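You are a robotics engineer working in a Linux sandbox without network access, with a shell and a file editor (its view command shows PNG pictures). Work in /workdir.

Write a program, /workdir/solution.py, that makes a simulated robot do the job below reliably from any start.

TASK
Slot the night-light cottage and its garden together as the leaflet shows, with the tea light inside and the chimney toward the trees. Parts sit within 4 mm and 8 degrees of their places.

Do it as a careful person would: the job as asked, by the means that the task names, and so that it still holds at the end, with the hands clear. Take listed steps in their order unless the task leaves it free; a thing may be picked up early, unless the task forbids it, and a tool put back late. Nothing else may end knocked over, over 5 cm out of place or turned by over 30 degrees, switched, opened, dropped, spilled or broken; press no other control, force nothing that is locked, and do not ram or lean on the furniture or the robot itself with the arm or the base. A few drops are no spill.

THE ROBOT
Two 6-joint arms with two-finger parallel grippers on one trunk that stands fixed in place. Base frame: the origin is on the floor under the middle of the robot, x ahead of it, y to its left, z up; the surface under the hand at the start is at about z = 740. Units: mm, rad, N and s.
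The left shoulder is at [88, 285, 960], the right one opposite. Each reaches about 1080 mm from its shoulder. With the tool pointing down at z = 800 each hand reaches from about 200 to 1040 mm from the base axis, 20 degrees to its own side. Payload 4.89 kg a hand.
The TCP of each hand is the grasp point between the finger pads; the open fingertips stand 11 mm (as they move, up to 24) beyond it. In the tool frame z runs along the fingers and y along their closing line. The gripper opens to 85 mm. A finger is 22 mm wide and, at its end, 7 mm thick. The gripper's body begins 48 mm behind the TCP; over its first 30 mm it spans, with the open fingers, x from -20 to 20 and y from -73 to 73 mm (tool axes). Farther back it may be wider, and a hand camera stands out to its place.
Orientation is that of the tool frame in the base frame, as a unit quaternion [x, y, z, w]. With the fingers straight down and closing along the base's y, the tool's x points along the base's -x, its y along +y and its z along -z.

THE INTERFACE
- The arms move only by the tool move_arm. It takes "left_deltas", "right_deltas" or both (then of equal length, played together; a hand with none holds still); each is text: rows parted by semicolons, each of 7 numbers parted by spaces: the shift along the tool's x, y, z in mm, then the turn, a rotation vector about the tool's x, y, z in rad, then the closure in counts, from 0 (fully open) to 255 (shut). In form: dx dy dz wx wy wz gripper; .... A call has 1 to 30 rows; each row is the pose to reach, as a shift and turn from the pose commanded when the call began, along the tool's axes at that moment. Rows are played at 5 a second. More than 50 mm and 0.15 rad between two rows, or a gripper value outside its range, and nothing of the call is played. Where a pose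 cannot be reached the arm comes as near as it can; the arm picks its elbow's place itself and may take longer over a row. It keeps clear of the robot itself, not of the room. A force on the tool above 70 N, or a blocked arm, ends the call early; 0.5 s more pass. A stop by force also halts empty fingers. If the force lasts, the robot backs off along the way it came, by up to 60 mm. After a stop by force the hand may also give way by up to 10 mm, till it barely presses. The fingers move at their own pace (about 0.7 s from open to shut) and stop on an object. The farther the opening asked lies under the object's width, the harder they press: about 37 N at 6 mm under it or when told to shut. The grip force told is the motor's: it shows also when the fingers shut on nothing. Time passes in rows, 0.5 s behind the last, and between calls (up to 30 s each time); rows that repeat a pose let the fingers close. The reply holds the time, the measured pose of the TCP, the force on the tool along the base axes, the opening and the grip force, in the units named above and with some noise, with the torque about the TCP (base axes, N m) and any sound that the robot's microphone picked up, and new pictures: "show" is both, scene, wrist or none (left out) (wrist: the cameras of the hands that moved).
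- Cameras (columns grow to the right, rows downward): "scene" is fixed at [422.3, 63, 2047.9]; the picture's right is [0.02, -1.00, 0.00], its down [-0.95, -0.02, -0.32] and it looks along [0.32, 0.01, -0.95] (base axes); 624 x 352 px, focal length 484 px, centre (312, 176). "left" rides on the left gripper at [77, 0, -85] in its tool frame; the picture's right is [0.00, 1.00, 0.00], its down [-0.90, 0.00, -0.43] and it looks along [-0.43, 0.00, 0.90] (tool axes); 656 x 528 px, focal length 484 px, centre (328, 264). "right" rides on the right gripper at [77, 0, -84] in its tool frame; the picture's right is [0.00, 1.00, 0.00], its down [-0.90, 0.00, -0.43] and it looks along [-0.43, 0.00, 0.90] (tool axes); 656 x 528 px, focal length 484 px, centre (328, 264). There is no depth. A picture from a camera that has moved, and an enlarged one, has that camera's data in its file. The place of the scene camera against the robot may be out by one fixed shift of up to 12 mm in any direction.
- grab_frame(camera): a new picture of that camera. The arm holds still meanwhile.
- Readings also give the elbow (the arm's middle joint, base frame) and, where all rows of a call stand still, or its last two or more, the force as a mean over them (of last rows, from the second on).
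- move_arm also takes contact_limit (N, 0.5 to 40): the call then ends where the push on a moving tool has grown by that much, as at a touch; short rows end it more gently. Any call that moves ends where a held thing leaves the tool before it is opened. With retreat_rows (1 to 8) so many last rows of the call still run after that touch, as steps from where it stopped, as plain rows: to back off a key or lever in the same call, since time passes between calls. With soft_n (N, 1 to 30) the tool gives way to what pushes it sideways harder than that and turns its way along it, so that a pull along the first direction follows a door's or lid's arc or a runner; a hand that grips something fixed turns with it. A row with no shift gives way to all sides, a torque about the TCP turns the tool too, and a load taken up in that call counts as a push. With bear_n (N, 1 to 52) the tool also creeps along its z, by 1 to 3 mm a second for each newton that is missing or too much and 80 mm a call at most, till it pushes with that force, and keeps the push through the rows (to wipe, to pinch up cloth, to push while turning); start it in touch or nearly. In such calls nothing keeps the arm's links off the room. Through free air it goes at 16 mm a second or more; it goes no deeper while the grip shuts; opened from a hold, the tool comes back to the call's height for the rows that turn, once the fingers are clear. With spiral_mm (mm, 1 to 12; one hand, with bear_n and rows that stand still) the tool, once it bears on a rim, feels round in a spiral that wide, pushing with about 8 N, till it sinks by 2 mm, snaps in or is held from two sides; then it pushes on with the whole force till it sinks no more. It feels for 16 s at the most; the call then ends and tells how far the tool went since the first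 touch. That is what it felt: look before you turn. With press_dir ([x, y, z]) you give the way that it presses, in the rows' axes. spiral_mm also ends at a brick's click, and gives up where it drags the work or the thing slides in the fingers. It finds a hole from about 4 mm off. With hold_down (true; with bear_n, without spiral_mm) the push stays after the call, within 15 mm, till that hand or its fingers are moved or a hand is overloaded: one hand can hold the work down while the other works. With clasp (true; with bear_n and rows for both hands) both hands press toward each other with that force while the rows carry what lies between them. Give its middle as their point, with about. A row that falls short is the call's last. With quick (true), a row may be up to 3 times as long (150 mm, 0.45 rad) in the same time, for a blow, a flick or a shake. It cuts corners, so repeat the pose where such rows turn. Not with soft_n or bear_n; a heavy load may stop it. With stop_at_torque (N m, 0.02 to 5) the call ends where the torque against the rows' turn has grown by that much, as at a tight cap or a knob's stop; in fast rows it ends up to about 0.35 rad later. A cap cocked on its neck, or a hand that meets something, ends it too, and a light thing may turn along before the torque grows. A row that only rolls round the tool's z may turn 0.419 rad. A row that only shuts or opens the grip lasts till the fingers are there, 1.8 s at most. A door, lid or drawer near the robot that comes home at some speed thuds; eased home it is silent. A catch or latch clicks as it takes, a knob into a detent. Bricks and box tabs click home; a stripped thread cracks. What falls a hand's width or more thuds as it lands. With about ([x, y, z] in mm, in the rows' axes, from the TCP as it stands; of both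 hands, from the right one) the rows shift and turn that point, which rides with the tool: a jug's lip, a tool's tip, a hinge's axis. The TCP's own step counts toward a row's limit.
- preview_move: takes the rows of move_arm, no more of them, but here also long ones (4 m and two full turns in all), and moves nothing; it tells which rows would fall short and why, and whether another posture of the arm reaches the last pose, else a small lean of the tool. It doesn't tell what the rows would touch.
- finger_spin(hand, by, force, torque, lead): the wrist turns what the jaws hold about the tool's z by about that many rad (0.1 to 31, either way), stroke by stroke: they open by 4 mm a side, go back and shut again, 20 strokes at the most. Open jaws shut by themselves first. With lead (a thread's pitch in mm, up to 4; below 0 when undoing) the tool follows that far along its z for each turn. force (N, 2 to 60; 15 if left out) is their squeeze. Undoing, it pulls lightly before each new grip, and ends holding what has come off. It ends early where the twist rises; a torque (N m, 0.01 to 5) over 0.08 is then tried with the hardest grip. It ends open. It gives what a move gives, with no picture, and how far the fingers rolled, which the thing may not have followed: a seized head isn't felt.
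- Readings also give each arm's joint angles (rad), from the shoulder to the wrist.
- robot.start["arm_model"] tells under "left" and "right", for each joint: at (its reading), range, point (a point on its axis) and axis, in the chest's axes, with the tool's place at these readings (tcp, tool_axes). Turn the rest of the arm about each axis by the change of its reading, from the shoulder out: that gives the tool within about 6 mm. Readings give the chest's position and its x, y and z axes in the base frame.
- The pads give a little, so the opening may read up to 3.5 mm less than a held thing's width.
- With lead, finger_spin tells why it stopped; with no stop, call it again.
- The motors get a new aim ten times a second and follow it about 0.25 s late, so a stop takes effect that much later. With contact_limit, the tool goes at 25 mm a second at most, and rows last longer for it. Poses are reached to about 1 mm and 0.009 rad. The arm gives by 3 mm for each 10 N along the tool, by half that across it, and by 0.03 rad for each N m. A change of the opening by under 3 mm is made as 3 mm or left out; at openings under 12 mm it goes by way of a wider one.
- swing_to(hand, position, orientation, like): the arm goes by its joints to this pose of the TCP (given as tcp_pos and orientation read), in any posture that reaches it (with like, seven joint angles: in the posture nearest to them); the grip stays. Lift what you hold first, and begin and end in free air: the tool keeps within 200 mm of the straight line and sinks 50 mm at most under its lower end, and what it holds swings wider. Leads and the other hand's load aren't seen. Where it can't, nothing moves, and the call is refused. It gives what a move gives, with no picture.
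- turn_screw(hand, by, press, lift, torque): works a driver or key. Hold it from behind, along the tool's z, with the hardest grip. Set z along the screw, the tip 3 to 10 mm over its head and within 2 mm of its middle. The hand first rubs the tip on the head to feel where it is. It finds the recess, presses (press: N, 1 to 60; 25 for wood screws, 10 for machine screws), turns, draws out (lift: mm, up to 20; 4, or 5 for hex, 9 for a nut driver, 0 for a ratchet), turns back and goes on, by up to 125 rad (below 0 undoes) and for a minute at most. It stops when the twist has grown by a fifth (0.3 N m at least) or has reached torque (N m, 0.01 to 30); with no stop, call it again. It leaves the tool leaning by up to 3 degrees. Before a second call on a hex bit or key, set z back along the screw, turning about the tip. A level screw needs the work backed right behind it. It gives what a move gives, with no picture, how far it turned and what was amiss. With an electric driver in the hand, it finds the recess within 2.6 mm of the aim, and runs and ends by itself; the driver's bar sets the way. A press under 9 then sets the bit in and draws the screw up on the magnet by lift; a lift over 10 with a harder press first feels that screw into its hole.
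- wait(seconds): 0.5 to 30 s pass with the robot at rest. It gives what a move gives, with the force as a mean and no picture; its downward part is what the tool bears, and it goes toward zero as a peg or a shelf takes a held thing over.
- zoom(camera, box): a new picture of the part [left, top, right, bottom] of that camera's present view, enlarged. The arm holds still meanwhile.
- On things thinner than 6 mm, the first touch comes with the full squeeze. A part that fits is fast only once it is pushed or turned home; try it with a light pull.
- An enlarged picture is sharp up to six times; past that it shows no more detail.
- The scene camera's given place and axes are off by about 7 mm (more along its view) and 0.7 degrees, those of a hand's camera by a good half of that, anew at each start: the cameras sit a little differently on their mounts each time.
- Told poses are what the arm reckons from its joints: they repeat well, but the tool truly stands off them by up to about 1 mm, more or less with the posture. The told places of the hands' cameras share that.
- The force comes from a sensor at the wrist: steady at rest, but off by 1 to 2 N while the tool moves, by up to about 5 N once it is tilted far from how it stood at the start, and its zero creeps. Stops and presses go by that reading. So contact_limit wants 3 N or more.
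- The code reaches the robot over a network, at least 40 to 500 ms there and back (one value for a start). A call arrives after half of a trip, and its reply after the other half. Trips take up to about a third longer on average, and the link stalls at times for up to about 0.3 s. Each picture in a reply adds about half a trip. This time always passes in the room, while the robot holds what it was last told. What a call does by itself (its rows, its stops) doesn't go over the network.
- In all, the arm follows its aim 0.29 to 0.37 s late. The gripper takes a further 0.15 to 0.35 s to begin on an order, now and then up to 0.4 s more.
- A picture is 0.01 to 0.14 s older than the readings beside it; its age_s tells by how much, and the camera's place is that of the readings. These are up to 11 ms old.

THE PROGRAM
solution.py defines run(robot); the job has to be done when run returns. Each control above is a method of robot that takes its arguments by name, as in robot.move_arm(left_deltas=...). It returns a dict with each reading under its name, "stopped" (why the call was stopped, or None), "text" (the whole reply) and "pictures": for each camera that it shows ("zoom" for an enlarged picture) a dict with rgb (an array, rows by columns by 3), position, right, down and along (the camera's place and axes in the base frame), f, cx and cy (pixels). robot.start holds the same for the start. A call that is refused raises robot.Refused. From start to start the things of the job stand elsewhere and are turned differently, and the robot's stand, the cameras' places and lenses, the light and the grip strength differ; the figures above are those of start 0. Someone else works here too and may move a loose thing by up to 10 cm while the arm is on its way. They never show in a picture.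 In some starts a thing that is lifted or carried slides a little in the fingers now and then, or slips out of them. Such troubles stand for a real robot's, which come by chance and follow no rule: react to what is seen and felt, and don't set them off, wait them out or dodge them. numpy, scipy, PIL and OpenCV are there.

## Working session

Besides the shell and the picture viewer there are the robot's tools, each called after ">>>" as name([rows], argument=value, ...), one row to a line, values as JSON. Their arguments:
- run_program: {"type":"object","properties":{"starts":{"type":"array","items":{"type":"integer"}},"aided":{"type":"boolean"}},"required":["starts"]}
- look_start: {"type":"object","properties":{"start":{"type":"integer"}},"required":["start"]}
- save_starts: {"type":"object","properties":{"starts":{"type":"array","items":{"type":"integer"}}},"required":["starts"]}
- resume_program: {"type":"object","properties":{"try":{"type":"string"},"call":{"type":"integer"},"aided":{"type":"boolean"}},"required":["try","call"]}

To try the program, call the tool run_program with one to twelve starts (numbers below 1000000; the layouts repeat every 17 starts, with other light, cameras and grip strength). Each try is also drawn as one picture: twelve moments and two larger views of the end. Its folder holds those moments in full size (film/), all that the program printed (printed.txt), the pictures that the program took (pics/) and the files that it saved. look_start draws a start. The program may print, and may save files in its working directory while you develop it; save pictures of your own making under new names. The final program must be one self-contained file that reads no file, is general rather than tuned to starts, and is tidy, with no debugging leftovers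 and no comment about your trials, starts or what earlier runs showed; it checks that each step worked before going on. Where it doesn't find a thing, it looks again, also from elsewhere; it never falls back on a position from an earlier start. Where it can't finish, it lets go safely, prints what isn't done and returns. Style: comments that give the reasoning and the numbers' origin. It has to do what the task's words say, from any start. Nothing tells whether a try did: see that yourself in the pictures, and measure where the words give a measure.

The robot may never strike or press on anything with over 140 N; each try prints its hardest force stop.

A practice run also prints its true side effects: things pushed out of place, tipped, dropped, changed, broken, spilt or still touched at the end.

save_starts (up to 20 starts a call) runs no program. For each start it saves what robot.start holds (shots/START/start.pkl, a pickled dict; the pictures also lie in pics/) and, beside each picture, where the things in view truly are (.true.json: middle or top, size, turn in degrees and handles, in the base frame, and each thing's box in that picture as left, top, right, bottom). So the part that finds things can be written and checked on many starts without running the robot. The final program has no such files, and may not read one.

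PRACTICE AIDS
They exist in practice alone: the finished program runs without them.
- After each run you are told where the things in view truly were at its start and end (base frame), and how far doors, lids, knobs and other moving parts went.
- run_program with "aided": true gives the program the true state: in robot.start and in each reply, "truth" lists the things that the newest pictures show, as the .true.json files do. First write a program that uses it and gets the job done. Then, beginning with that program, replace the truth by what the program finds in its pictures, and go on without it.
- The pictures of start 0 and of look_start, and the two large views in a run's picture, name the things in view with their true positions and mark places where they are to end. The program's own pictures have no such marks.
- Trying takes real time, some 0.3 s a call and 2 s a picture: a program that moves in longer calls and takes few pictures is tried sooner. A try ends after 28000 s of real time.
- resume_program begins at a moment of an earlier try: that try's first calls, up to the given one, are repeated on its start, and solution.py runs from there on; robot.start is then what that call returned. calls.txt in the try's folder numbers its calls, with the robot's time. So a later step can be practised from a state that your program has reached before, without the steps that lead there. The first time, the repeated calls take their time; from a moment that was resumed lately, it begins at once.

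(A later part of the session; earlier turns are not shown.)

```bash
cd /workdir; cat dev/src/f_arms.py; cat dev/x_log.py dev/rs.py dev/ed.py
```

```text
# ---------------------------------------------------------------- the arms

# Read off the arm model: both long links, the wrist's steps aside and ahead, and wrist to TCP.
UPPER_ARM, FOREARM, SIDE_STEP, WRIST_STEP, TOOL_LENGTH = 425.0, 392.0, 134.0, 100.0, 242.0
REACH = UPPER_ARM + FOREARM - 4          # the last millimetres of a straight arm are not to be relied on
ROLL_LIMIT = 170.0                       # the last joint turns 175 degrees either way
LINK_RADIUS = 52.0
APART = 40.0                             # with less room between the arms the robot may stop short of a pose
_PITCH = np.radians(25.5)                # each hand camera leans this far toward the fingers
CAMERA = tool_pose((77, 0, -85), (-np.sin(_PITCH), 0, np.cos(_PITCH)), -X)
OPENINGS, COUNTS = (0, 4.8, 11.2, 21.3, 35.3, 52.4, 85.1), (255, 240, 220, 190, 150, 100, 0)


class Arm:
    """What an arm can reach in the posture that it starts in: elbow up, wrist ahead."""

    def __init__(self, start, hand):
        chest = pose(start['chest position'], np.transpose(start['chest axes']))
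        self.shoulder = apply(chest, start['arm_model'][hand]['point'][0])
        self.side = np.sign(self.shoulder[1])
        self.rest = tool_pose((410, 375 * self.side, 1040), -Z, Y)
        # A wall stands at the table's left end, 600 mm or more from the robot's middle; the right side is open.
        self.bound = 560 if hand == 'left' else 750

    def wrist(self, p, along):
        """The arm's plane (outward and across), the wrist's middle axis, and the forearm's end in that plane."""
        centre = p - TOOL_LENGTH * along - self.shoulder
        swing = math.atan2(centre[1], centre[0]) + self.side * math.asin(SIDE_STEP / max(math.hypot(*centre[:2]), 200))
        out = np.array([math.cos(swing), math.sin(swing), 0])
        axis = (along @ out) * Z - along[2] * out
        axis /= max(math.hypot(*axis), 1e-9)
        end = centre - WRIST_STEP * axis
        return out, np.array([-out[1], out[0], 0]), axis, np.array([end @ out, end[2]])

    def roll(self, T):
        axis = self.wrist(T[:3, 3], T[:3, 2])[2]
        return math.degrees(math.atan2(T[:3, 1] @ axis, -T[:3, 0] @ axis))

    def rolled(self, p, along, roll):
        return tool_pose(p, along, np.cross(self.wrist(p, along)[2], along)) @ turn(Z, roll)

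    def stretch(self, p, along):
        """How much farther (mm) the arm could stretch."""
        return REACH - norm(self.wrist(p, along)[3])

    def spare(self, T):
        """How far the pose is inside the arm's range; below zero it is out of reach."""
        out, across, axis, end = self.wrist(T[:3, 3], T[:3, 2])
        length = norm(end)
        # The wrist locks when the tool lies across the arm's plane, and folds up when it points back.
        awkward = abs(T[:3, 2] @ across) > 0.88 or axis[2] < -0.8 or axis @ out < -0.1 or end[0] < 150 or length < 260
        return -100 if awkward or abs(self.roll(T)) > ROLL_LIMIT else REACH - length

    def links(self, T):
        """Points along the middle of the arm's links, from the upper arm to the wrist."""
        out, across, axis, end = self.wrist(T[:3, 3], T[:3, 2])
        length = min(norm(end), UPPER_ARM + FOREARM)
        rise = np.arctan2(end[1], end[0]) + np.arccos(np.clip(
            (UPPER_ARM ** 2 + length ** 2 - FOREARM ** 2) / (2 * UPPER_ARM * length), -1, 1))
        inward, centre = -self.side * SIDE_STEP * across, T[:3, 3] - TOOL_LENGTH * T[:3, 2]
        elbow = self.shoulder + UPPER_ARM * (np.cos(rise) * out + np.sin(rise) * Z)
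        knuckle = centre - WRIST_STEP * axis
        # The elbow's housing stands out on the inner side by a third of the side step.
        joints = np.array([self.shoulder + inward, elbow + 1.33 * inward, elbow, knuckle - inward, knuckle, centre])
        return np.vstack([np.linspace(a, b, n) for a, b, n in zip(joints, joints[1:], (8, 4, 9, 3, 3))])

    def bulk(self, T):
        """The links and the gripper with its camera, as points at most LINK_RADIUS inside the skin."""
        hand = [(0, 0, -190), (0, 0, -140), (55, 0, -100), (0, 30, -80), (0, -30, -80), (0, 15, -25), (0, -15, -25)]
        return np.vstack([self.links(T), apply(T, hand)])

    def keeps_in(self, T):
        return np.max(self.side * self.bulk(T)[:, 1]) + LINK_RADIUS < self.bound

    def sweep(self, A, B, level):
        """The poses on the way from A to B: up to a height, across, and down."""
        a, b, rolls = A[:3, 3], B[:3, 3], (self.roll(A), self.roll(B))

        def stage(share, z):
            p, along = np.r_[(a + (b - a) * share)[:2], z], unit(A[:3, 2] * (1 - share) + B[:3, 2] * share)
            for _ in range(40):          # where the arm would fall short, the tool leans outward
                if self.stretch(p, along) > 0:
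                    break
                along = unit(along + 0.015 * unit(p - self.shoulder))
            return self.rolled(p, along, rolls[0] * (1 - share) + rolls[1] * share)
        steps = int(max(norm((b - a)[:2]) / 20, abs(rolls[1] - rolls[0]) / 6, angle(A[:3, 2], B[:3, 2]) / 4)) + 2
        up, down = [np.linspace(low, level, int((level - low) / 15) + 2) for low in (a[2], b[2])]
        return ([stage(0, z) for z in up[1:]], [stage(share, level) for share in np.linspace(0, 1, steps)[1:]],
                [stage(1, z) for z in down[-2:0:-1]] + [B])


class Room:
    """How much room there is among some points, and over the table unless that is left out. More than 30 mm reads 30."""

    def __init__(self, clouds, floor=TABLE):
        self.points, self.floor = np.vstack(list(clouds) + [np.full((1, 3), 1e5)]), floor
        self.points = self.points[self.points[:, 2] > floor + 2]
        self.tree = cKDTree(self.points)

    def gripper(self, T, opening, enough=30.0):
        """The room of the pads, and that of the rest of the gripper."""
        frames, halves = gripper_boxes(round(opening))
        frames, spans = T @ frames, norm(halves, axis=1)
        gaps = np.minimum(frames[:, 2, 3] - np.sum(np.abs(frames[:, 2, :3]) * halves, axis=1) - self.floor, enough)
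        for k, near in enumerate(self.tree.query_ball_point(frames[:, :3, 3], spans + enough, return_sorted=False)):
            if near:
                outside = np.abs((self.points[near] - frames[k, :3, 3]) @ frames[k, :3, :3]) - halves[k]
                gaps[k] = min(gaps[k], np.min(norm(np.maximum(outside, 0), axis=1) + np.minimum(outside.max(1), 0)))
        return gaps[:2].min(), gaps[2:].min()

    def balls(self, centres, radius=0.0):
        nearest = self.tree.query(centres, distance_upper_bound=radius + 30)[0].min()
        return min(nearest - radius, centres[:, 2].min() - self.floor - radius, 30.0)


class Rig:
    """The robot's controls in terms of poses."""

    def __init__(self, robot):
        self.robot, self.now = robot, robot.start
        self.arms = {hand: Arm(robot.start, hand) for hand in HANDS}
        self.aims = {hand: self.tool(hand) for hand in HANDS}        # rows count from the commanded pose
        self.counts = {hand: 0 for hand in HANDS}
        self.fixes = {hand: np.eye(4) for hand in HANDS}             # how each camera truly sits on its mount
        self.casts = {hand: np.zeros(3) for hand in HANDS}           # and how it tints colours
        self.slack = 5.0                                             # how far off that may still be, in mm

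    def tool(self, hand):
        return pose(self.now[hand + '_tcp_pos'], Rotation.from_quat(self.now[hand + '_orientation']).as_matrix())

    def opening(self, hand):
        return max(self.now[hand + '_opening'], 0.0)

    def play(self, hand, poses, **options):
        """Plays poses as rows; returns why the robot stopped early, or None."""
        for first in range(0, len(poses), 30):
            part = poses[first:first + 30]
            rows = [' '.join('%.4f' % v for v in untwist(inv(self.aims[hand]) @ T)) + ' %d' % self.counts[hand] for T in part]
            self.now = self.robot.move_arm(**{hand + '_deltas': ';'.join(rows)}, **options)
            self.aims[hand] = self.tool(hand) if self.now['stopped'] or 'bear_n' in options else part[-1]
            if self.now['stopped']:
                return self.now['stopped']
        return None

    def follow(self, hand, *legs, pace=45.0, **options):
        """Moves through the poses of each leg at 'pace' mm a row at most, starting and ending each gently."""
        rows = [self.aims[hand]]
        for leg in legs:
            poses, done = [rows[-1]] + list(leg), 0.0
            # A turn counts as 5.7 mm a degree, which keeps the fastest row under the limit of 0.15 rad.
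            marks = np.cumsum([0] + [max(mm, 5.7 * degrees, 1e-6) for mm, degrees in map(gap, poses, poses[1:])])
            while done < marks[-1] - 0.01:
                done = min(done + min(pace, 8 + done, 6 + (marks[-1] - done) / 2), marks[-1])
                k = min(np.searchsorted(marks, done), len(marks) - 1)
                rows.append(between(poses[k - 1], poses[k], (done - marks[k - 1]) / (marks[k] - marks[k - 1])))
        stopped = self.play(hand, rows[1:] + rows[-1:], **options)
        # Poses are reached to about 1 mm. More than that in free air is what the arm had given in a press before.
        if gap(self.aims[hand], self.tool(hand))[0] > 2.5 and norm(self.now[hand + '_wrist_force']) < 5:
            self.aims[hand] = self.tool(hand)
        return stopped

    def steer(self, hand, T, **options):
        """A short straight move that also takes up what the tool stands off its aim.

        Only half of that is taken up: the joints move in steps, so part of it is new at every pose.
        """
        self.aims[hand] = between(self.aims[hand], self.tool(hand), 0.5)
        return self.follow(hand, [T], pace=12, **options)

    def open_to(self, hand, opening):
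        counts = int(round(np.interp(opening, OPENINGS, COUNTS)))
        if counts != self.counts[hand]:
            self.counts[hand] = counts
            self.play(hand, [self.aims[hand]] * 4)

    def view(self, hand, around=None, radius=0):
        """A picture from a hand's camera; enlarged to a ball around a point, if one is given."""
        box = None
        if around is not None:
            lens = self.robot.start['pictures'][hand]
            size, p = np.array(lens['rgb'].shape[1::-1]), apply(inv(self.tool(hand) @ CAMERA @ self.fixes[hand]), around)
            half = size / 2 * np.clip(2 * radius * lens['f'] / max(p[2], 50) / size[1], 1 / 5, 1)
            middle = np.clip(p[:2] / max(p[2], 50) * lens['f'] + (lens['cx'], lens['cy']), half, size - half)
            box = [int(v) for v in np.r_[middle - half, middle + half]] if half[0] < 0.4 * size[0] else None
        reply = self.robot.zoom(camera=hand, box=box) if box else self.robot.grab_frame(camera=hand)
        view = View(reply['pictures']['zoom' if box else hand], self.fixes[hand], self.casts[hand], self.slack)
        view.hand, view.tool = hand, pose(self.now[hand + '_tcp_pos'], view.told[:3, :3] @ CAMERA[:3, :3].T)
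        view.hands = [Thing('hand', view.tool, gripper_shape(round(self.opening(hand), 1), True)),
                      Thing('hand', self.tool(OTHER[hand]), gripper_shape(round(self.opening(OTHER[hand]), 1), False))]
        return view


def bearing(azimuth, elevation):
    a, e = np.radians([azimuth, elevation])
    return np.array([np.cos(a) * np.cos(e), np.sin(a) * np.cos(e), np.sin(e)])


def camera_pose(target, distance, azimuth, elevation, twirl=0):
    """The tool pose whose camera sees the target from that direction, 6 degrees off the picture's middle and clear of the fingers."""
    away = bearing(azimuth, elevation)
    return tool_pose(target + distance * away, -away, bearing(azimuth, elevation + 90)) @ turn(Z, twirl) @ turn(X, -6) @ inv(CAMERA)



# ---- dev logging
import pickle as _pk, time as _tm, traceback as _tb
np.set_printoptions(precision=1, suppress=True, linewidth=200)
_J = {}; _N = [0]; _F = []
def _log(*a):
    j = _J.get('job')
    with open('log.txt', 'a') as f: print('%4d #%d' % (j.now['time_s'] if j else 0, _N[0]), *a, file=f)
def _d6(T): return untwist(T) * [1, 1, 1, 57.3, 57.3, 57.3]
def _state(j):
    S = j.scene.things
    return dict(things=[(t.kind, t.T, t.state, S.index(t.on) if t.on else None) for t in S], fixes=j.fixes, casts=j.casts, front=j.front,
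                loads={h: (S.index(p), g.G, g.width) for h, (p, g) in j.loads.items()}, filled={j.places.index(p): S.index(t) for p, t in j.filled.items()},
                aims=dict(j.aims), counts=dict(j.counts), slid={S.index(b): v for b, v in j.slid.items()}, now={k: v for k, v in j.now.items() if k not in ('pictures', 'truth')}, call=_N[0])
def _dump(tag, views=(), thing=None):
    j = _J['job']; name = '%s_%04d.pkl' % (tag, _N[0])
    if views and len([f for f in _J.setdefault('dumps', [])]) > 40: return
    if views: _J['dumps'].append(name)
    V = [dict(rgb=v.rgb, told=v.told, T=v.T, f=v.f, centre=v.centre, cast=v.cast, slack=v.slack, hand=v.hand, tool=v.tool, hands=[(h.T, h.shape.key) for h in v.hands]) for v in views]
    _pk.dump((_state(j), V, j.scene.things.index(thing) if thing else None), open(name, 'wb'))
_gs = gripper_shape
def gripper_shape(o, own):
    s = _gs(o, own); s.key = (o, own); return s
_fit = fit
def fit(*a, **k):
    r = _fit(*a, **k); _F[:] = r; return r
def _sc(): return ' '.join('%.2f/%d' % x for x in _F[:4])
def _wrap(cls, name, after=None, before=None):
    old = getattr(cls, name)
    def new(self, *a, **k):
        pre = before(self, *a) if before else None
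        try: r = old(self, *a, **k)
        except Trouble as t:
            if not getattr(t, 'seen', 0):
                t.seen = 1; _log('TROUBLE in', name, t, _sc(), '|', str(_J['job'].now.get('stopped'))[:150], [round(_J['job'].opening(h), 1) for h in HANDS])
                _dump('trouble', a[1] if name == 'gauge' else ())
            raise
        if after: after(self, r, pre, *a, **k)
        return r
    setattr(cls, name, new)
_wrap(Job, 'get_bearings', lambda j, r, p: (_log('bearings', [_d6(j.fixes[h]) for h in HANDS], [(t.kind[:6], t.state[0], *map(int, t.middle[:2])) for t in j.scene.things if t.state != 'slotted']), _dump('world')))
_wrap(Job, 'fill', None, lambda j, p: p not in j.filled and (_log('=====', p.name), _dump('step')))
_wrap(Job, 'calibrate', lambda j, r, p, h, v: _log('cal', h, r, _sc()))
_wrap(Job, 'take', None, lambda j, part, pl, v: _log('take', part.kind, part.state, part.middle, 'tilt %d' % angle(part.T[:3, 2], Z), pl[1], 'cost %d' % pl[0], 'tool tilt %d' % angle((pl[3] @ pl[2].G)[:3, 2], -Z), 'w', pl[2].width))
_wrap(Job, 'close_on', lambda j, r, p, h, part, g: _log(' closed', round(j.opening(h), 1), 'off', _d6(inv(j.tool(h)) @ p)[:3], j.now[h + '_wrist_force']), lambda j, h, part, g: part.T @ g.G)
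def _ga(j, r, G, h, views, against=()):
    _log(' gauge', _sc(), 'slid', _d6(inv(G) @ j.loads[h][1].G))
    if _F[0][0] < .7: _dump('weak', views, j.loads[h][0])
_wrap(Job, 'gauge', _ga, lambda j, h, *a: j.loads[h][1].G)
def _pl(j, r, p, h, poses, **o):
    if j.loads.get(h) and ('contact_limit' in o or 'bear_n' in o) and _J.get('place'):
        _log('  spiral' if 'spiral_mm' in o else '  touch', _d6(inv(j.target(_J['place'])) @ j.loads[h][0].T), j.now[h + '_wrist_force'], str(r)[30:75], 'depth', _J['place'].depth)
    elif r and 'contact_limit' not in o: _log('  STOP', h, r[:150])
_wrap(Mover, 'play', _pl)
def _lo(j, h, p): _J['place'] = p
_wrap(Job, 'lower', lambda j, r, *a: _J.pop('place'), _lo)
_wrap(Job, 'seat', lambda j, r, p, part, pl: norm(part.middle - apply(j.scene.base.T @ pl.T, part.shape.middle)) < 15 and _log(' seat', pl.name, r, _d6(min((inv(j.scene.base.T @ pl.T) @ part.T @ s for s in alike(part.kind)), key=lambda T: -np.trace(T))), _sc()[:9]))
_wrap(Scene, 'confirm', lambda s, r, p, t, v: r or (_log(' NOT confirmed', t.kind, _sc()), _dump('confirm', v, t)))
def _fi(s, r, p, t, v, *a):
    if 'world' in _J and (not r or norm(p - t.middle) > 3): _log(' find', t.kind, r, t.state, t.middle - p, 'tilt %d' % angle(t.T[:3, 2], Z)); _dump('find', v, t)
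_wrap(Scene, 'find', _fi, lambda s, t, *a: t.middle)
_wrap(Scene, 'refresh', lambda s, r, p, v: [_log(' moved', t.kind, _d6(inv(p[t]) @ t.T)) for t in s.things if t.state != 'slotted' and gap(p[t], t.T)[0] > 2], lambda s, v: s.poses())
for _n in ('hunt', 'set_down', 'hand_over', 'drag', 'set_aside', 'inspect'):
    _wrap(Job, _n, None, lambda j, *a, n=_n: _log(n.upper(), *[getattr(x, 'kind', x) for x in a if isinstance(x, (Thing, str, np.ndarray))]))
for _n in ('travel', 'aim', 'fetch', 'fit_in', 'review'): _wrap(Job, _n)
_init = Job.__init__
def _new_init(j, robot):
    class R:
        def __getattr__(s, n):
            a = getattr(robot, n)
            if n not in ('move_arm', 'zoom', 'grab_frame'): return a
            def f(**k):
                _N[0] += 1; return a(**k)
            return f
    _init(j, R()); _J['job'] = j
Job.__init__ = _new_init
_gb = Job.get_bearings
def _new_gb(j):
    if '_RESUME' not in globals(): _gb(j)
    else:
        st = _pk.loads(_RESUME); S = j.scene.things
        for t, (k, T, s, on) in zip(S, st['things']): t.T, t.state, t.on = T, s, None if on is None else S[on]
        j.fixes, j.casts, j.slack, j.counts, j.aims = st['fixes'], st['casts'], .7, st['counts'], st['aims']
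        j.loads = {h: (S[i], Grip(G, w)) for h, (i, G, w) in st['loads'].items()}; j.filled = {j.places[p]: S[t] for p, t in st['filled'].items()}
        j.slid = {S[b]: v for b, v in st['slid'].items()}; _N[0] = st['call']
    _J['world'] = 1
Job.get_bearings = _new_gb
_run = run
def run(robot):
    t0 = _tm.time()
    try: _run(robot)
    except Exception: _log(_tb.format_exc()); _dump('crash'); raise
    finally: _log('END wall %d cpu %d' % (_tm.time() - t0, _tm.process_time())); _dump('end')
from dv import *
class Fake:
    def __init__(s): s.start=load('/workdir/shots/0/start.pkl')
def revive(f):
    st,V,ti=load(f); j=Job(Fake()); S=j.scene.things
    for t,(k,T,s,on) in zip(S,st['things']): t.T,t.state,t.on=T,s,None if on is None else S[on]
    j.fixes,j.casts,j.slack,j.counts,j.aims,j.now,j.front=st['fixes'],st['casts'],.7,st['counts'],st['aims'],st['now'],st['front']
    j.loads={h:(S[i],Grip(G,w)) for h,(i,G,w) in st['loads'].items()}; j.filled={j.places[p]:S[t] for p,t in st['filled'].items()}
    vs=[]
    for d in V:
        v=View(dict(rgb=d['rgb'],position=d['told'][:3,3],right=d['told'][:3,0],down=d['told'][:3,1],along=d['told'][:3,2],f=d['f'],cx=d['centre'][0],cy=d['centre'][1]),cast=d['cast'],slack=d['slack'])
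        v.T,v.hand,v.tool=d['T'],d['hand'],d['tool']; v.hands=[Thing('hand',T,gripper_shape(*k)) for T,k in d['hands']]; vs.append(v)
    return j,vs,None if ti is None else S[ti]
def pic(run,name,j):
    d=json.load(open('%s/pics/%s.json'%(run,name))); d['rgb']=np.array(Image.open('%s/pics/%s.png'%(run,name)).convert('RGB')); return d
import glob
def sub(old,new,n=1):
    hits=[f for f in sorted(glob.glob('/workdir/dev/src/*.py')) if old in open(f).read()]
    total=sum(open(f).read().count(old) for f in hits)
    assert total==n,(total,old)
    for f in hits:
        s=open(f).read(); open(f,'w').write(s.replace(old,new))
def swap(start,end,new):
    """replace from the line containing start up to (not including) the line containing end"""
    hits=[f for f in sorted(glob.glob('/workdir/dev/src/*.py')) if start in open(f).read()]
    assert len(hits)==1,(hits,start)
    s=open(hits[0]).read(); assert s.count(start)==1,start
    a=s.rfind('\n',0,s.index(start))+1; b=len(s) if end is None else s.rfind('\n',0,s.index(end,a+len(start)))+1
    open(hits[0],'w').write(s[:a]+new+s[b:])
```

```bash
cd /workdir; cat dev/mock.py; cat dev/dv.py | head -50; head -40 runs/016_start54/log.txt | cut -c1-260; ls runs/016_start54 | head -30
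```

```text
from dv import *
class Mock:
    class Refused(Exception): pass
    def __init__(s,poses,seed=0,drops=(),moves=()):
        s.rng=np.random.default_rng(seed); s.start=load('/workdir/shots/0/start.pkl'); s.W=Scene()
        for t,(k,T) in zip(s.W.things,poses):
            t.T=pose(T[:3,3],Rotation.from_matrix(T[:3,:3]).as_matrix())
            if t.state=='lost': t.state='resting'
        for t in s.W.things:
            if t.kind not in FIXTURES and t.on is None and ground(t.middle[None],[s.W.base])[0]>TABLE: t.on=s.W.base
        s.arms={h:Arm(s.start,h) for h in HANDS}; s.cmd={h:toolT(s.start,h) for h in HANDS}; s.T=dict(s.cmd); s.op={h:85.1 for h in HANDS}; s.cnt={h:0 for h in HANDS}
        s.fix={h:twist(s.rng.normal(size=6)*[2.3,2.3,3.5,.004,.004,.004]) for h in HANDS}; s.held={}; s.places=leaflet_steps(); s.calls=s.pics=s.picks=0; s.drops=set(drops); s.hits=set(); s.fall=None; s.t=0; s.moves=dict(moves)
    def reply(s,stopped=None):
        r={'stopped':stopped,'text':'','time_s':s.t}
        for h in HANDS: r.update({h+'_tcp_pos':list(s.T[h][:3,3]),h+'_orientation':list(Rotation.from_matrix(s.T[h][:3,:3]).as_quat()),h+'_opening':s.op[h],h+'_wrist_force':[0,0,0]})
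        return r
    def near_place(s,t):
        for p in s.places:
            if p.kind==t.kind:
                N=s.W.base.T@p.T; T=min((t.T@a for a in alike(t.kind)),key=lambda T:gap(T,N)[1]); e=apply(inv(N),T[:3,3]); a=angle(T[:3,2],Z) if t.kind in ROUND else gap(T,N)[1]
                if norm(e[:2])<5 and a<6 and e[2]<p.depth+.01: return p,N,e
    def settle(s,t,scatter=0):
        n=not scatter and s.near_place(t)
        if n and n[2][2]<3: t.T=n[1]; t.state='slotted'; t.on=s.W.base; return
        for k in range(200):
            R=t.T[:3,:3]; d,c=t.shape.rests
            if scatter or t.kind in TOPS: down=d[s.rng.choice(len(d),p=c/c.sum())]; R=inv(tool_pose(0,-down,s.rng.normal(size=3)))[:3,:3]; R=turn(Z,s.rng.uniform(0,360))[:3,:3]@R
            else:
                dn=d[c>0]@R.T; dn=dn[dn[:,2].argmin()]; R=turn(unit(np.cross(dn,-Z)),angle(dn,-Z))[:3,:3]@R
            m=t.middle+np.r_[s.rng.normal(size=2)*(scatter+k),0]; T=pose(m,R)@pose(-t.shape.middle); g=ground(m[None],s.W.known(t))[0]
            T=moved(T,Z*(g-apply(T,t.shape.corners)[:,2].min())); cl=apply(T,t.shape.cloud)
            if (ground(cl,s.W.known(t))==g).all() and cl[:,0].min()>605 and Room([o.cloud for o in s.W.known(t) if o.kind not in BOARDS],0).balls(cl)>2: break
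        t.T=T; t.state='resting'; t.on=([b for b in s.W.things if b.kind in BOARDS and ground(m[None],[b])[0]>TABLE]+[None])[0]
        if scatter: print('   MOCK fell',t.kind,m.round(),'tilt %d'%angle(T[:3,2],Z),t.on and t.on.kind)
    def grip(s,h,cnt):
        want=np.interp(cnt,COUNTS[::-1],OPENINGS[::-1]); s.cnt[h]=cnt
        if h in s.held and want>s.op[h]:
            t=s.held.pop(h)[0]
            if not s.held: s.settle(t); s.fall=None
        elif h in s.held: return
        elif want<s.op[h]:
            for t in s.W.things:
                if t.kind in FIXTURES: continue
                p=apply(inv(s.T[h]),t.cloud); p=p[(abs(p[:,0])<11)&(abs(p[:,1])<s.op[h]/2+.5)&(p[:,2]>-15)]
                p=p[p[:,2]<fingertip(min(np.ptp(p[:,1]),85))] if len(p) else p
                if len(p)>2 and np.ptp(p[:,1])>want:
                    s.op[h]=np.ptp(p[:,1])-.2; t.T=moved(t.T,-s.T[h][:3,1]*(p[:,1].max()+p[:,1].min())/2); t.state='held'; t.on=None
                    s.held[h]=t,inv(s.T[h])@t.T; s.picks+=1
                    if s.picks in s.drops: s.fall=s.rng.integers(6,22)
                    return
        s.op[h]=want
    def place(s,h,T):
        for _ in range(3):
            k=s.arms[h].stretch(T[:3,3],T[:3,2])
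            if k<0: T=moved(T,k*unit(T[:3,3]-s.arms[h].shoulder))
        s.T[h]=T
        if h in s.held: s.held[h][0].T=T@s.held[h][1]
    def touching(s,h):
        if h not in s.held:
            tip=apply(s.T[h],[[0,0,fingertip(s.op[h])]]); return s.op[h]<1 and tip[0,2]<ground(tip,s.W.things)[0]
        t=s.held[h][0]; n=s.near_place(t)
        if n: return n[2][2]<0 or norm(n[2][:2])>.9 and n[2][2]>n[0].depth-1
        return (t.cloud[:,2]<ground(t.cloud,s.W.things)-.01).any()
    def move_arm(s,left_deltas=None,right_deltas=None,contact_limit=None,bear_n=None,spiral_mm=None,press_dir=None):
        h='left' if left_deltas else 'right'; rows=np.array([r.split() for r in (left_deltas or right_deltas).split(';')],float); s.calls+=1; s.t+=len(rows)*.2+.8
        Ts=[s.cmd[h]]+[s.cmd[h]@twist(r[:6]) for r in rows]
        if len(rows)>30 or any(g[0]>50 or g[1]>8.59 for g in map(gap,Ts,Ts[1:])): raise s.Refused('rows')
        if rows[0,6]!=s.cnt[h]: s.grip(h,rows[0,6])
        if spiral_mm:
            n=s.near_place(s.held[h][0])
            if n and norm(n[2][:2])<4: s.place(h,moved(s.T[h],-n[1][:3,:3]@n[2]))
            s.cmd[h]=s.T[h]; return s.reply('sank')
        if bear_n:
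            tip=apply(s.T[h],[[0,0,24]]); by=(Ts[-1]-Ts[0])[:3,3]
            for b in s.W.things:
                if b.kind in BOARDS and ground(tip,[b])[0]>TABLE:
                    for t in [b]+[t for t in s.W.things if t.on is b]: t.T=moved(t.T,by*.97)
                    print('   MOCK drag',b.kind,by.round())
            s.place(h,Ts[-1]); s.cmd[h]=s.T[h]; return s.reply()
        if not np.abs(rows[:,:6]).any(): return s.reply()
        load_=[t for t,_ in s.held.values()]; rooms=[(t,Room([t.cloud])) for t in s.W.things if t not in load_ and norm(t.middle-Ts[-1][:3,3])<t.shape.radius+500]
        noise=twist(s.rng.normal(size=6)*[.3,.3,.3,.002,.002,.002])
        for A,B in zip(Ts,Ts[1:]):
            for f in np.linspace(0,1,12 if contact_limit else 2)[1:]:
                s.place(h,between(A,B,f)@noise)
                if contact_limit and s.touching(h): s.cmd[h]=s.T[h]; return s.reply('touch')
            if s.arms[h].spare(B)==-100: s.hits.add('awkward')
            for t,r in rooms:
                if norm(t.middle-B[:3,3])<t.shape.radius+130 and min(r.gripper(s.T[h],s.op[h],1))<-.8 and (t.kind,s.picks) not in s.hits: s.hits.add((t.kind,s.picks)); print('   MOCK HIT',h,t.kind,np.round(r.gripper(s.T[h],s.op[h],1),1))
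            if between_arms(s.arms,s.T,False)<15: s.hits.add('arms:'+'/'.join(f.name for f in __import__('traceback').extract_stack()[-7:-4]))
            if h in s.held and s.fall is not None and len(s.held)==1:
                s.fall-=1
                if s.fall<0: s.settle(s.held.pop(h)[0],25); s.op[h]=np.interp(s.cnt[h],COUNTS[::-1],OPENINGS[::-1]); s.fall=None; s.cmd[h]=s.T[h]; return s.reply('left the tool')
        s.cmd[h]=Ts[-1]; return s.reply()
    def zoom(s,camera,box,key='zoom'):
        L=s.start['pictures'][camera]; k=656/(box[2]-box[0]); C=s.T[camera]@CAMERA; s.pics+=1
        p=dict(rgb=np.zeros((528,656,3),'u1'),position=C[:3,3],right=C[:3,0],down=C[:3,1],along=C[:3,2],f=L['f']*k,cx=(L['cx']-box[0])*k,cy=(L['cy']-box[1])*k)
        v=View(p,s.fix[camera]); v.hands=[Thing('hand',s.T[h],gripper_shape(round(s.op[h],1),h==camera)) for h in HANDS]
        D=Drawing(v,s.W.things); tones=D.tones.copy()
        for i in range(1,len(tones)): th=D.things[D.owners[i]]; tones[i,0]+=.15*(th.T[:3,:3]@th.shape.normals[D.faces[i]])@(-.6,.8,0)
        im=cv2.GaussianBlur((np.exp(tones@inv(TO_TONE))-10).astype('f4')[D.code],(0,0),.8)
        p['rgb']=np.clip(im+s.rng.normal(size=im.shape)*2,0,255).astype('u1'); return {'pictures':{key:p}}
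    def grab_frame(s,camera): return s.zoom(camera,(0,0,656,528),camera)
def mock_run(poses,seed=0,drops=(),tag=''):
    m=Mock(poses,seed,drops); t0=time.time(); log=[]
    def wrap(name,f):
        old=getattr(Job,name)
        def g(self,*a,**k): log.append(f(self,*a)); return old(self,*a,**k)
        setattr(Job,name,g); return name,old
    olds=[wrap('take',lambda j,p,pl,v:'%s%s%d'%(p.kind[:2]+p.kind[-1],pl[1][0].upper(),pl[0])),wrap('hand_over',lambda *a:'HO'),wrap('set_down',lambda *a:'SD'),wrap('drag',lambda j,b,by:'DR'),wrap('hunt',lambda j,t:'hunt:'+t.kind)]
    try: run(m)
    finally:
        for n,o in olds: setattr(Job,n,o)
        print(tag,' '.join(log),'| in',len(m.W.group(m.W.base))-1,m.hits or '','calls %d pics %d sim %ds cpu %ds'%(m.calls,m.pics,m.t,time.time()-t0),flush=True)
if __name__=='__main__':
    import os,shutil
    a0=sys.argv[1]; a,*dr=a0.split(','); poses=load('found_%s.pkl'%a)
    d='/workdir/dev/mk/'+a0; shutil.rmtree(d,ignore_errors=True); os.makedirs(d); os.chdir(d)
    exec(compile(open('/workdir/dev/x_log.py').read(),'/workdir/dev/x_log.py','exec'),vars(__import__('dv'))); run=__import__('dv').run
    mock_run(poses,int(a)+sum(map(int,dr)),map(int,dr),a0)
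import sys,glob,pickle,json,time,numpy as np
from PIL import Image
np.set_printoptions(precision=2,suppress=True,linewidth=200)
for f in sorted(glob.glob('/workdir/dev/src/*.py')): exec(compile(open(f).read(),f,'exec'),globals())
def load(f): return pickle.load(open(f,'rb'))
def toolT(rd,h): return pose(rd[h+'_tcp_pos'],Rotation.from_quat(rd[h+'_orientation']).as_matrix())
def overlay(view,scene,targets=None,k=1,box=None):
    d=Drawing(view,scene); im=cv2.resize(view.rgb,None,fx=k,fy=k,interpolation=cv2.INTER_CUBIC)
    for t in (targets or d.things):
        if t not in d.things: continue
        o=Outline(view,d,t).search(1.0); e=o.errors()[0]
        for p,q,ee,sc in zip(o.pixels,o.quality,e,o.scale):
            cv2.circle(im,tuple(int(round((v*k-.5)*16)) for v in p),14,(0,255,255) if q>.4 and abs(ee)<.5+1/sc else (255,0,255),-1,cv2.LINE_AA,4)
    if box is not None: im=im[int(box[1]*k):int(box[3]*k),int(box[0]*k):int(box[2]*k)]
    return im
def sheet(ims,cols,W,out='/workdir/dev/a.png'):
    ims=[cv2.resize(i,(W,int(i.shape[0]*W/i.shape[1])),interpolation=cv2.INTER_AREA) for i in ims]; H=max(i.shape[0] for i in ims)
    M=np.zeros((H*((len(ims)+cols-1)//cols),W*cols,3),'u1')
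    for k,i in enumerate(ims): M[k//cols*H:k//cols*H+i.shape[0],k%cols*W:k%cols*W+W]=i
    Image.fromarray(M).save(out)
_a=np.radians(25.5); NM=np.array([[0,1,0],[-np.cos(_a),0,-np.sin(_a)],[-np.sin(_a),0,np.cos(_a)]]).T
def _nocolour():
    globals()['colour_costs']=lambda l:np.zeros(l.shape[:-1]+(len(MATERIALS),),'f4')
def mkview(f,h,fix=np.eye(4)):
    p,rd,_=load(f); v=View(p,fix); v.tool=pose(rd[h+'_tcp_pos'],v.told[:3,:3]@NM.T)
    v.hands=[Thing('hand',v.tool,gripper_shape(round(rd[h+'_opening'],1),True))]; return v
D6=np.array([1,1,1,57.3,57.3,57.3])
def views_of(out):
    vs=[]
    for tag,h,p,rd in out:
        v=View(p); v.tag=tag; v.hand=h; v.tool=pose(rd[h+'_tcp_pos'],v.told[:3,:3]@CAMERA[:3,:3].T)
        v.hands=[Thing('hand',v.tool,gripper_shape(round(max(0,rd[h+'_opening']),1),True)),Thing('hand',toolT(rd,OTHER[h]),gripper_shape(round(max(0,rd[OTHER[h]+'_opening']),1),False))]
        vs.append(v)
    return vs
DATA=['../runs/012_start3']+sorted(glob.glob('../runs/013_start*'))
KIND={'cottage garden base':'base','battery tea light':'tea light','cottage door wall':'door wall','cottage window wall':'window wall','pink cottage gable':'gable','red cottage roof':'roof','grey chimney':'chimney','green tree stem':'green stem','green tree crown':'green crown','teal tree stem':'teal stem','teal tree crown':'teal crown','white picket fence':'fence','red toadstool':'toadstool'}
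def from_truth(truth):
    ts=[]
    for t in truth:
        k=KIND[t['name']]; T=pose(t['centre'])@turn(Z,t['yaw'])@pose(-SHAPES[k].middle); th=Thing(k,T); th.tilt=t['tilt']; ts.append(th)
    return ts
def show(v,scene,k=1): return overlay(v,scene,None,k)
def dataset(d,cal='cal1.pkl'):
    out,truth,sc=load(d+'/data.pkl'); vs=views_of(out); things=from_truth(truth); fixes,things[0].T=load('/workdir/dev/'+cal)[d]
    for v in vs: v.T=v.told@fixes[v.hand]
    for r,k in (('wall rack','door wall'),('tree rack','green stem')):
        t=[t for t in things if t.kind==k][0]; _,x,y=[e for e in RACKS[r] if e[0]==k][0]
        T=t.T@shift(-x,-y,0); T[2,3]=740; things.append(Thing(r,T))
    for t in things:
        if any(t.kind==e[0] for r in RACKS.values() for e in r): t.T[2,3]=744.5
  61 #26 cal left True 0.98/3009
  86 #34 cal right True 0.95/3393
  86 #34 bearings [array([ 0.4,  4.2,  1.2, -0. , -0.4, -0.1]), array([ 4.2,  1. ,  5.7, -0.1,  0.4,  0.2])] [('base', 'r', 894, -36), ('leafle', 'r', 1158, -40), ('wall r', 'r', 915, 232), ('tree r', 'r', 902, -284), ('roof', 'r', 694, 156), ('tray', 'r', 737
  86 #34 SET_ASIDE toadstool
 133 #39  moved tea light [-1.4  2.9 -0.  -0.  -0.   0. ]
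 133 #39 take toadstool resting [742.9 -75.9 757.1] tilt 0 right cost 0 tool tilt 0 w 22
 151 #45  closed 21.8 off [ 0.  -0.   0.3] [-0.3, -0.1, 0.6]
 153 #46 SET_DOWN right
 165 #50 DRAG base [-70.  50.   0.]
 215 #64  find base True resting [ 1.3 -3.1  0. ] tilt 0
 215 #64  moved base [  2.8   1.8   0.    0.   -0.  -12.7]
 215 #64  moved toadstool [ 0.1  2.8 -0.  -0.  -0.  -0. ]
 215 #64 ===== tea light
 234 #70  moved tea light [ 1.3 -3.6 -0.   0.  -0.   0. ]
 234 #70 take tea light resting [ 647.1 -330.7  757. ] tilt 0 right cost 45 tool tilt 15 w 38
 252 #76  closed 36.7 off [ 0.   0.2 -0.2] [-0.5, -0.8, 1.6]
 264 #81  gauge 0.84/335 slid [ 0.9 -0.1 -0.9  0.7 -0.6  3.3]
 268 #84  gauge 0.73/352 0.93/2143 slid [-0.1  0.4  0.4  0.4  0.2  1.7]
 274 #88   touch [-0.1 -0.1  0.7 -0.3 -0.  -0.1] [-0.6, -0.5, 1.6]  the force on the tool changed by as much as  depth 6.0
 278 #92  seat tea light True [ 0.3 -0.1 -0.2  0.3  0.5 -0.1] 0.94/2915
 278 #92 ===== door wall
 290 #95 take door wall slotted [855.2 227.1 777.6] tilt 0 left cost 8 tool tilt 0 w 5.0
 305 #101  closed 4.8 off [ 0.   0.3 -0.2] [0.5, 0.2, 0.8]
 321 #107  moved toadstool [-0.8 -2.4 -0.   0.  -0.   0. ]
 321 #107  gauge 0.87/1060 slid [-1.2  0.5  0.3 -0.  -0.3 -0.1]
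 324 #110  gauge 0.89/1056 0.97/3457 slid [ 0.3  0.1 -0.1  0.2  0.   0.1]
 331 #114   touch [ 0.7  0.5  0.2 -0.2 -0.1 -0.2] [0.3, -0.2, 0.6] the force on the tool changed by as much as w depth 10.5
 335 #118  seat door wall True [ 0.4  0.3 -0.1 -0.  -0.  -0.2] 0.97/3543
 335 #118 ===== window wall
 347 #122 DRAG wall rack [-40.  10.   0.]
 353 #124 TROUBLE in drag the wall rack has no spot to press on 0.86/1326 0.84/514 0.91/281 0.86/328 | None [85.3, 85.3]
 359 #126 DRAG wall rack [-40.  10.   0.]
 365 #128 TROUBLE in drag the wall rack has no spot to press on 0.92/1383 0.73/522 0.78/275 0.86/295 | None [85.3, 85.3]
 372 #130 DRAG wall rack [-40.  10.   0.]
 378 #132 TROUBLE in drag the wall rack has no spot to press on 0.86/1379 0.73/509 0.91/286 0.81/304 | None [85.3, 85.3]
 384 #134 DRAG wall rack [-40.  10.   0.]
 389 #136 TROUBLE in drag the wall rack has no spot to press on 0.86/1385 0.74/521 0.89/296 0.84/300 | None [85.3, 85.3]
 395 #138 DRAG wall rack [-40.  10.   0.]
 401 #140 TROUBLE in drag the wall rack has no spot to press on 0.87/1375 0.96/276 0.87/288 0.86/340 | None [85.3, 85.3]
 406 #142 DRAG wall rack [-40.  10.   0.]
calls.txt
end_0515.pkl
film
film.png
find_0064.pkl
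find_0274.pkl
log.txt
pics
printed.txt
solution.py
step_0064.pkl
step_0092.pkl
step_0118.pkl
step_0152.pkl
step_0177.pkl
step_0203.pkl
step_0230.pkl
step_0257.pkl
step_0302.pkl
step_0330.pkl
step_0356.pkl
step_0382.pkl
step_0423.pkl
step_0469.pkl
trouble_0124.pkl
trouble_0128.pkl
trouble_0132.pkl
trouble_0136.pkl
trouble_0140.pkl
trouble_0144.pkl
```

```bash
cd /workdir; cat dev/src/c_vision.py
```

```text
# ---------------------------------------------------------------- pictures

TO_TONE = np.array([[1 / 3, 1, 0], [1 / 3, -1, -1], [1 / 3, 0, 1]], np.float32)
TONE_TABLE = np.array(list(TONES.values()), np.float32)


def tone_of(materials, facing):
    """The tone to expect on faces whose normals rise by 'facing'; the light comes from above."""
    upright, level = TONE_TABLE[materials, 0], TONE_TABLE[materials, 1]
    return upright + (level - upright) * np.clip(facing, 0, 1).astype(np.float32)[..., None]


def misfit(tones, wanted):
    """How ill tones match, from 0 to 1. Shadow darkens and gloss pales, so those two count for less."""
    bright, red, blue = np.moveaxis(tones - wanted, -1, 0)
    vivid = np.hypot(wanted[..., 1], wanted[..., 2]) + 1e-3
    grain = 0.025 + 0.04 * np.maximum(4.3 - tones[..., 0], 0)
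    pale = (red * wanted[..., 1] + blue * wanted[..., 2]) / vivid / (grain + 0.1 * vivid)
    hue = (red * wanted[..., 2] - blue * wanted[..., 1]) / vivid / (grain + 0.03 * vivid)
    square = np.maximum(bright * 5, bright * -2.5) ** 2 + pale ** 2 + hue ** 2
    return square / (square + 9)


class View:
    """One picture with its camera. 'fix' corrects the camera's told pose, which may still be 'slack' mm off."""

    def __init__(self, picture, fix=np.eye(4), cast=np.zeros(3), slack=0.0):
        axes = np.c_[picture['right'], picture['down'], picture['along']]
        self.told = pose(picture['position'], Rotation.from_matrix(axes).as_matrix())
        self.T = self.told @ fix
        self.f, self.centre = picture['f'], np.array([picture['cx'], picture['cy']])
        self.rgb, self.cast, self.slack = np.asarray(picture['rgb']), cast, slack
        self.hands = []                  # the grippers as they stood, for they hide things

    @property
    def size(self):
        return np.array(self.rgb.shape[1::-1])

    def project(self, points):
        """Pixel places (0 at the picture's rim) and depths."""
        p = (np.asarray(points) - self.T[:3, 3]) @ self.T[:3, :3]
        return p[..., :2] / np.maximum(p[..., 2:], 1) * self.f + self.centre, p[..., 2]

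    def ray(self, pixel):
        d = (np.asarray(pixel, float) - self.centre) / self.f
        return unit(np.concatenate([d, np.ones_like(d[..., :1])], -1) @ self.T[:3, :3].T)

    def on_level(self, pixel, z):
        d = self.ray(pixel)
        return self.T[:3, 3] + d * (z - self.T[2, 3]) / np.minimum(d[..., 2:], -0.05)

    def inside(self, pixels, rim=0):
        return np.all((pixels > rim) & (pixels < self.size - rim), axis=-1)

    def logs(self):
        """Logarithms of the colours, in which shade is a mere offset; 10 counts keep grain in the dark down."""
        return np.log(cv2.GaussianBlur(self.rgb.astype(np.float32), (0, 0), 0.8) + 10)

    def tones(self, logs):
        return logs @ TO_TONE - self.cast.astype(np.float32)


def sample(image, pixels):
    """The image's values at pixel places of shape (n, m, 2)."""
    return cv2.remap(image, (pixels - 0.5).astype(np.float32), None, cv2.INTER_LINEAR, borderMode=cv2.BORDER_REPLICATE)


def clip_near(loop):
    """The part of a loop (camera frame) that lies in front of the camera."""
    kept = []
    for a, b in zip(loop, np.roll(loop, -1, 0)):
        if a[2] >= 5:
            kept.append(a)
        if (a[2] >= 5) != (b[2] >= 5):
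            kept.append(a + (b - a) * (5 - a[2]) / (b[2] - a[2]))
    return np.array(kept).reshape(-1, 3)


class Drawing:
    """What a view should show: for each pixel the thing, its face, its material and 1 / depth."""

    def __init__(self, view, things):
        self.things = list(things) + view.hands
        width, height = view.size
        self.nearness = np.zeros((height, width), np.float32)
        code = np.zeros((height, width), np.int32)
        owners, faces, materials, facing = [-1], [-1], [MATERIAL['table']], [1]
        xs, ys = [((np.arange(n) + 0.5 - c) / view.f).astype(np.float32) for n, c in zip(view.size, view.centre)]
        for number, thing in enumerate(self.things):
            shape, T = thing.shape, inv(view.T) @ thing.T
            corners, normals = apply(T, shape.corners), shape.normals @ T[:3, :3].T
            pixels = corners[:, :2] / np.maximum(corners[:, 2:], 5) * view.f + view.centre - 0.5
            cut = corners[:, 2].min() < 5
            if corners[:, 2].max() < 5 or not cut and (np.any(pixels.max(0) < 0) or np.any(pixels.min(0) > view.size)):
                continue
            fixed = np.round(np.clip(pixels, -2e4, 2e4) * 16).astype(np.int32)
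            offsets = np.sum(normals * apply(T, shape.anchors), axis=1)
            for i in np.flatnonzero(offsets < -1e-3):
                loops = [fixed[a:b] for a, b in shape.spans[i]]
                if cut:
                    loops = [clip_near(corners[a:b]) for a, b in shape.spans[i]]
                    if len(loops[0]) < 3:
                        continue
                    loops = [np.clip(p[:, :2] / p[:, 2:] * view.f + view.centre - 0.5, -2e4, 2e4) for p in loops if len(p)]
                    loops = [np.round(p * 16).astype(np.int32) for p in loops]
                x, y, w, h = cv2.boundingRect(loops[0])
                x0, y0 = max(x >> 4, 0), max(y >> 4, 0)
                x1, y1 = min((x + w >> 4) + 2, width), min((y + h >> 4) + 2, height)
                if x0 >= x1 or y0 >= y1:
                    continue
                mask = np.zeros((y1 - y0, x1 - x0), np.uint8)
                cv2.fillPoly(mask, [p - (x0 * 16, y0 * 16) for p in loops], 1, shift=4)
                a, b, c = (normals[i] / offsets[i]).astype(np.float32)
                near = a * xs[x0:x1] + (b * ys[y0:y1, None] + c)
                # Beyond its rim, the plane of a face seen edge-on would run far toward the camera.
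                first, last = shape.spans[i][0]
                np.minimum(near, 1 / max(corners[first:last, 2].min(), 5), out=near)
                wins = (mask > 0) & (near > self.nearness[y0:y1, x0:x1])
                self.nearness[y0:y1, x0:x1][wins] = near[wins]
                code[y0:y1, x0:x1][wins] = len(owners)
                owners.append(number)
                faces.append(i)
                materials.append(shape.materials[i])
                facing.append(thing.T[2, :3] @ shape.normals[i])
        self.code, self.owners, self.faces, self.materials = code, np.array(owners), np.array(faces), np.array(materials)
        self.tones = tone_of(self.materials, np.array(facing))

    def at(self, pixels):
        """Face codes and depths at pixel places."""
        x = np.clip(pixels[..., 0].astype(int), 0, self.code.shape[1] - 1)
        y = np.clip(pixels[..., 1].astype(int), 0, self.code.shape[0] - 1)
        return self.code[y, x], 1 / np.maximum(self.nearness[y, x], 1e-6)


class Outline:
    """The points of a thing's edges that a view should show, and where the picture has them."""
    SIDE = 4                             # pixels on each side of an edge whose colours are compared

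    def __init__(self, view, drawing, thing):
        self.view, self.thing, shape = view, thing, thing.shape
        points, tangents, left, right, lengths = shape.edges
        eye = apply(inv(thing.T), view.T[:3, 3])
        front = np.sum(shape.normals * (eye - shape.anchors), axis=1) > 0
        smooth = np.sum(shape.normals[left] * shape.normals[right], axis=1) > np.cos(np.radians(50))
        smooth &= (shape.materials[left] == shape.materials[right]) & (left != right)
        keep = np.flatnonzero((front[left] | front[right]) & ~(smooth & front[left] & front[right]))
        pixels, depths = view.project(apply(thing.T, points[keep]))
        step = view.project(apply(thing.T, points[keep] + 0.1 * tangents[keep]))[0] - pixels
        normals = unit(step[:, ::-1] * [-1, 1])
        codes, behind = drawing.at(pixels[:, None] + np.arange(-self.SIDE, self.SIDE + 1)[:, None] * normals[:, None])
        owners, faces = drawing.owners[codes], drawing.faces[codes]
        own = owners == drawing.things.index(thing)
        close = slice(self.SIDE - 2, self.SIDE + 3)
        adjoins = own & ((faces == left[keep, None]) | (faces == right[keep, None]))
        adjoins |= own & smooth[keep, None] & (np.abs(behind - depths[:, None]) < 6)
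        hidden = (behind < depths[:, None] - 4) & ~own
        seen = (adjoins[:, close].any(1) & ~hidden[:, close].any(1) & (codes[:, self.SIDE - 2] != codes[:, self.SIDE + 2])
                & ~(drawing.materials[codes] == MATERIAL['other']).any(1) & view.inside(pixels, 4) & (depths > 20))
        self.points, self.normals, self.tones = points[keep][seen], normals[seen], drawing.tones[codes[seen]]
        self.pixels, self.scale = pixels[seen], view.f / depths[seen]
        # An edge seen end-on, or a short one, counts for less.
        self.lengths = (lengths[keep] * norm(step, axis=1) * 10 * depths / view.f)[seen]

    def search(self, reach):
        """Finds each edge within 'reach' mm across itself: where the colour steps, between the expected colours."""
        if not len(self.points):
            self.found, self.quality = self.pixels, np.zeros(0)
            return self
        radius = np.clip(reach * self.scale, 2, 40)
        most, side = int(np.ceil(radius.max())) + 1, self.SIDE
        offsets = np.arange(-most - side, most + side + 1)
        line = self.pixels[:, None] + offsets[:, None] * self.normals[:, None]
        along = self.normals[:, None, ::-1] * [-1, 1]
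        logs = sum(sample(self.view.logs, line + k * along) for k in (-1.2, 0, 1.2)) / 3
        # The place of an edge is taken in plain counts: logarithms would pull it toward the dark side.
        plain = np.exp(logs)
        slope = norm(plain[:, side + 1:1 - side] - plain[:, side - 1:-side - 1], axis=2)
        contrast = norm(logs[:, side + 2:2 - side] - logs[:, side - 2:-side - 2], axis=2)
        tones, shifts = self.view.tones(logs), np.arange(2 * most + 1)
        wrong = sum(misfit(tones[:, shifts + k], self.tones[:, k, None]) for k in side + np.array([-4, -2, 2, 4])) / 4
        peak = np.zeros(slope.shape, bool)
        peak[:, 1:-1] = (slope[:, 1:-1] >= slope[:, :-2]) & (slope[:, 1:-1] > slope[:, 2:])
        away = np.abs(shifts - most) / radius[:, None]
        merit = np.where(peak & (away <= 1), np.minimum(contrast / 0.35, 1) - 1.5 * wrong - 0.25 * away ** 2, -9)
        best, rows = np.clip(merit.argmax(1), 1, 2 * most - 1), np.arange(len(logs))
        a, b, c = slope[rows, best - 1], slope[rows, best], slope[rows, best + 1]
        fine = np.clip((a - c) / np.minimum(2 * (a - 2 * b + c), -1e-6), -0.5, 0.5)
        self.found = self.pixels + (best - most + fine)[:, None] * self.normals
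        self.quality = np.where(merit[rows, best] > -8, np.clip((contrast[rows, best] - 0.05) / 0.2, 0, 1)
                                * np.clip(1.9 - 2 * wrong[rows, best], 0.05, 1), 0)
        return self

    def errors(self):
        """How far each edge point is off (mm), its place, and the error's gradient by that place."""
        world = apply(self.thing.T, self.points)
        pixels, depths = self.view.project(world)
        slant = np.sum(self.normals * (pixels - self.view.centre), axis=1) / self.view.f
        gradient = np.c_[self.normals, -slant] @ self.view.T[:3, :3].T
        return np.sum((pixels - self.found) * self.normals, axis=1) * depths / self.view.f, world, gradient

    def support(self):
        """The length of edge (mm) that the picture bears out, and the length that it should show."""
        near = np.abs(self.errors()[0]) < 0.5 + 1 / self.scale
        return np.array([np.sum(self.lengths * near * self.quality), np.sum(self.lengths)])


class Freedom:
    """A small unknown motion shared by some things or views, each with the frame that it is told in."""

    def __init__(self, members, mm, degrees):
        self.members = {id(body): (body, frame) for body, frame in members}
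        self.spread = np.maximum(np.r_[np.ones(3) * mm, np.radians(np.ones(3) * degrees)], 1e-7)
        self.value = np.zeros(6)

    def move(self, xi):
        self.value += xi
        for key, (body, frame) in self.members.items():
            body.T = frame @ twist(xi) @ inv(frame) @ body.T
            self.members[key] = body, frame @ twist(xi)


def sliding(things, mm=10, degrees=10, rise=0.0):
    """The freedom of things that lie on a level surface and move as one."""
    return Freedom([(thing, pose(things[0].middle)) for thing in things], (mm, mm, rise), (0, 0, degrees))


def floating(thing, mm=10, degrees=10):
    """The freedom of a thing that may lie any way; a round thing's spin can't be seen."""
    return Freedom([(thing, thing.T @ pose(thing.shape.middle))], mm, (degrees, degrees, degrees * (thing.kind not in ROUND)))


def fit(views, scene, targets, freedoms, reaches=(4, 2, 0.8)):
    """Moves the freedoms until the targets' edges lie on the pictures' edges.

    Returns for each target the share of its edges that the pictures bear out, and their length.
    """
    loose = [(view, view.T) for view in views if view.slack]
    freedoms = freedoms + [Freedom([(view, T)], view.slack, view.slack / 8) for view, T in loose]
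    for reach in reaches:
        outlines = []
        for view in views:
            drawing = Drawing(view, scene)
            outlines += [Outline(view, drawing, thing).search(reach) for thing in targets if thing in drawing.things]
        for tolerance in reach * np.array([1, 0.6, 0.4, 0.3]) if freedoms else ():
            H = np.diag(np.concatenate([freedom.spread ** -2.0 for freedom in freedoms]))
            g = H @ np.concatenate([freedom.value for freedom in freedoms])
            for outline in outlines:
                errors, world, gradient = outline.errors()
                J = np.zeros((len(errors), len(g)))
                for (k, freedom), (body, sign) in itertools.product(enumerate(freedoms), [(outline.thing, 1), (outline.view, -1)]):
                    if id(body) in freedom.members:
                        frame = freedom.members[id(body)][1]
                        J[:, 6 * k:6 * k + 3] += sign * gradient @ frame[:3, :3]
                        J[:, 6 * k + 3:6 * k + 6] += sign * np.cross(world - frame[:3, 3], gradient) @ frame[:3, :3]
                # Each 3 mm of edge is good to about half a pixel, and the shapes to 0.2 mm.
                noise = np.hypot(0.2, 0.5 / outline.scale)
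                weights = outline.quality * outline.lengths / 3 / noise ** 2
                weights = weights / (1 + (errors / np.maximum(tolerance, noise)) ** 2) ** 2
                H += J.T @ (J * weights[:, None])
                g += J.T @ (errors * weights)
            for freedom, step in zip(freedoms, np.linalg.solve(H, -g).reshape(-1, 6)):
                freedom.move(step)
    sums = [sum((o.support() for o in outlines if o.thing is thing), np.zeros(2)) for thing in targets]
    for view, T in loose:
        view.T = T
    return [(good / max(total, 1e-6), total) for good, total in sums]
```

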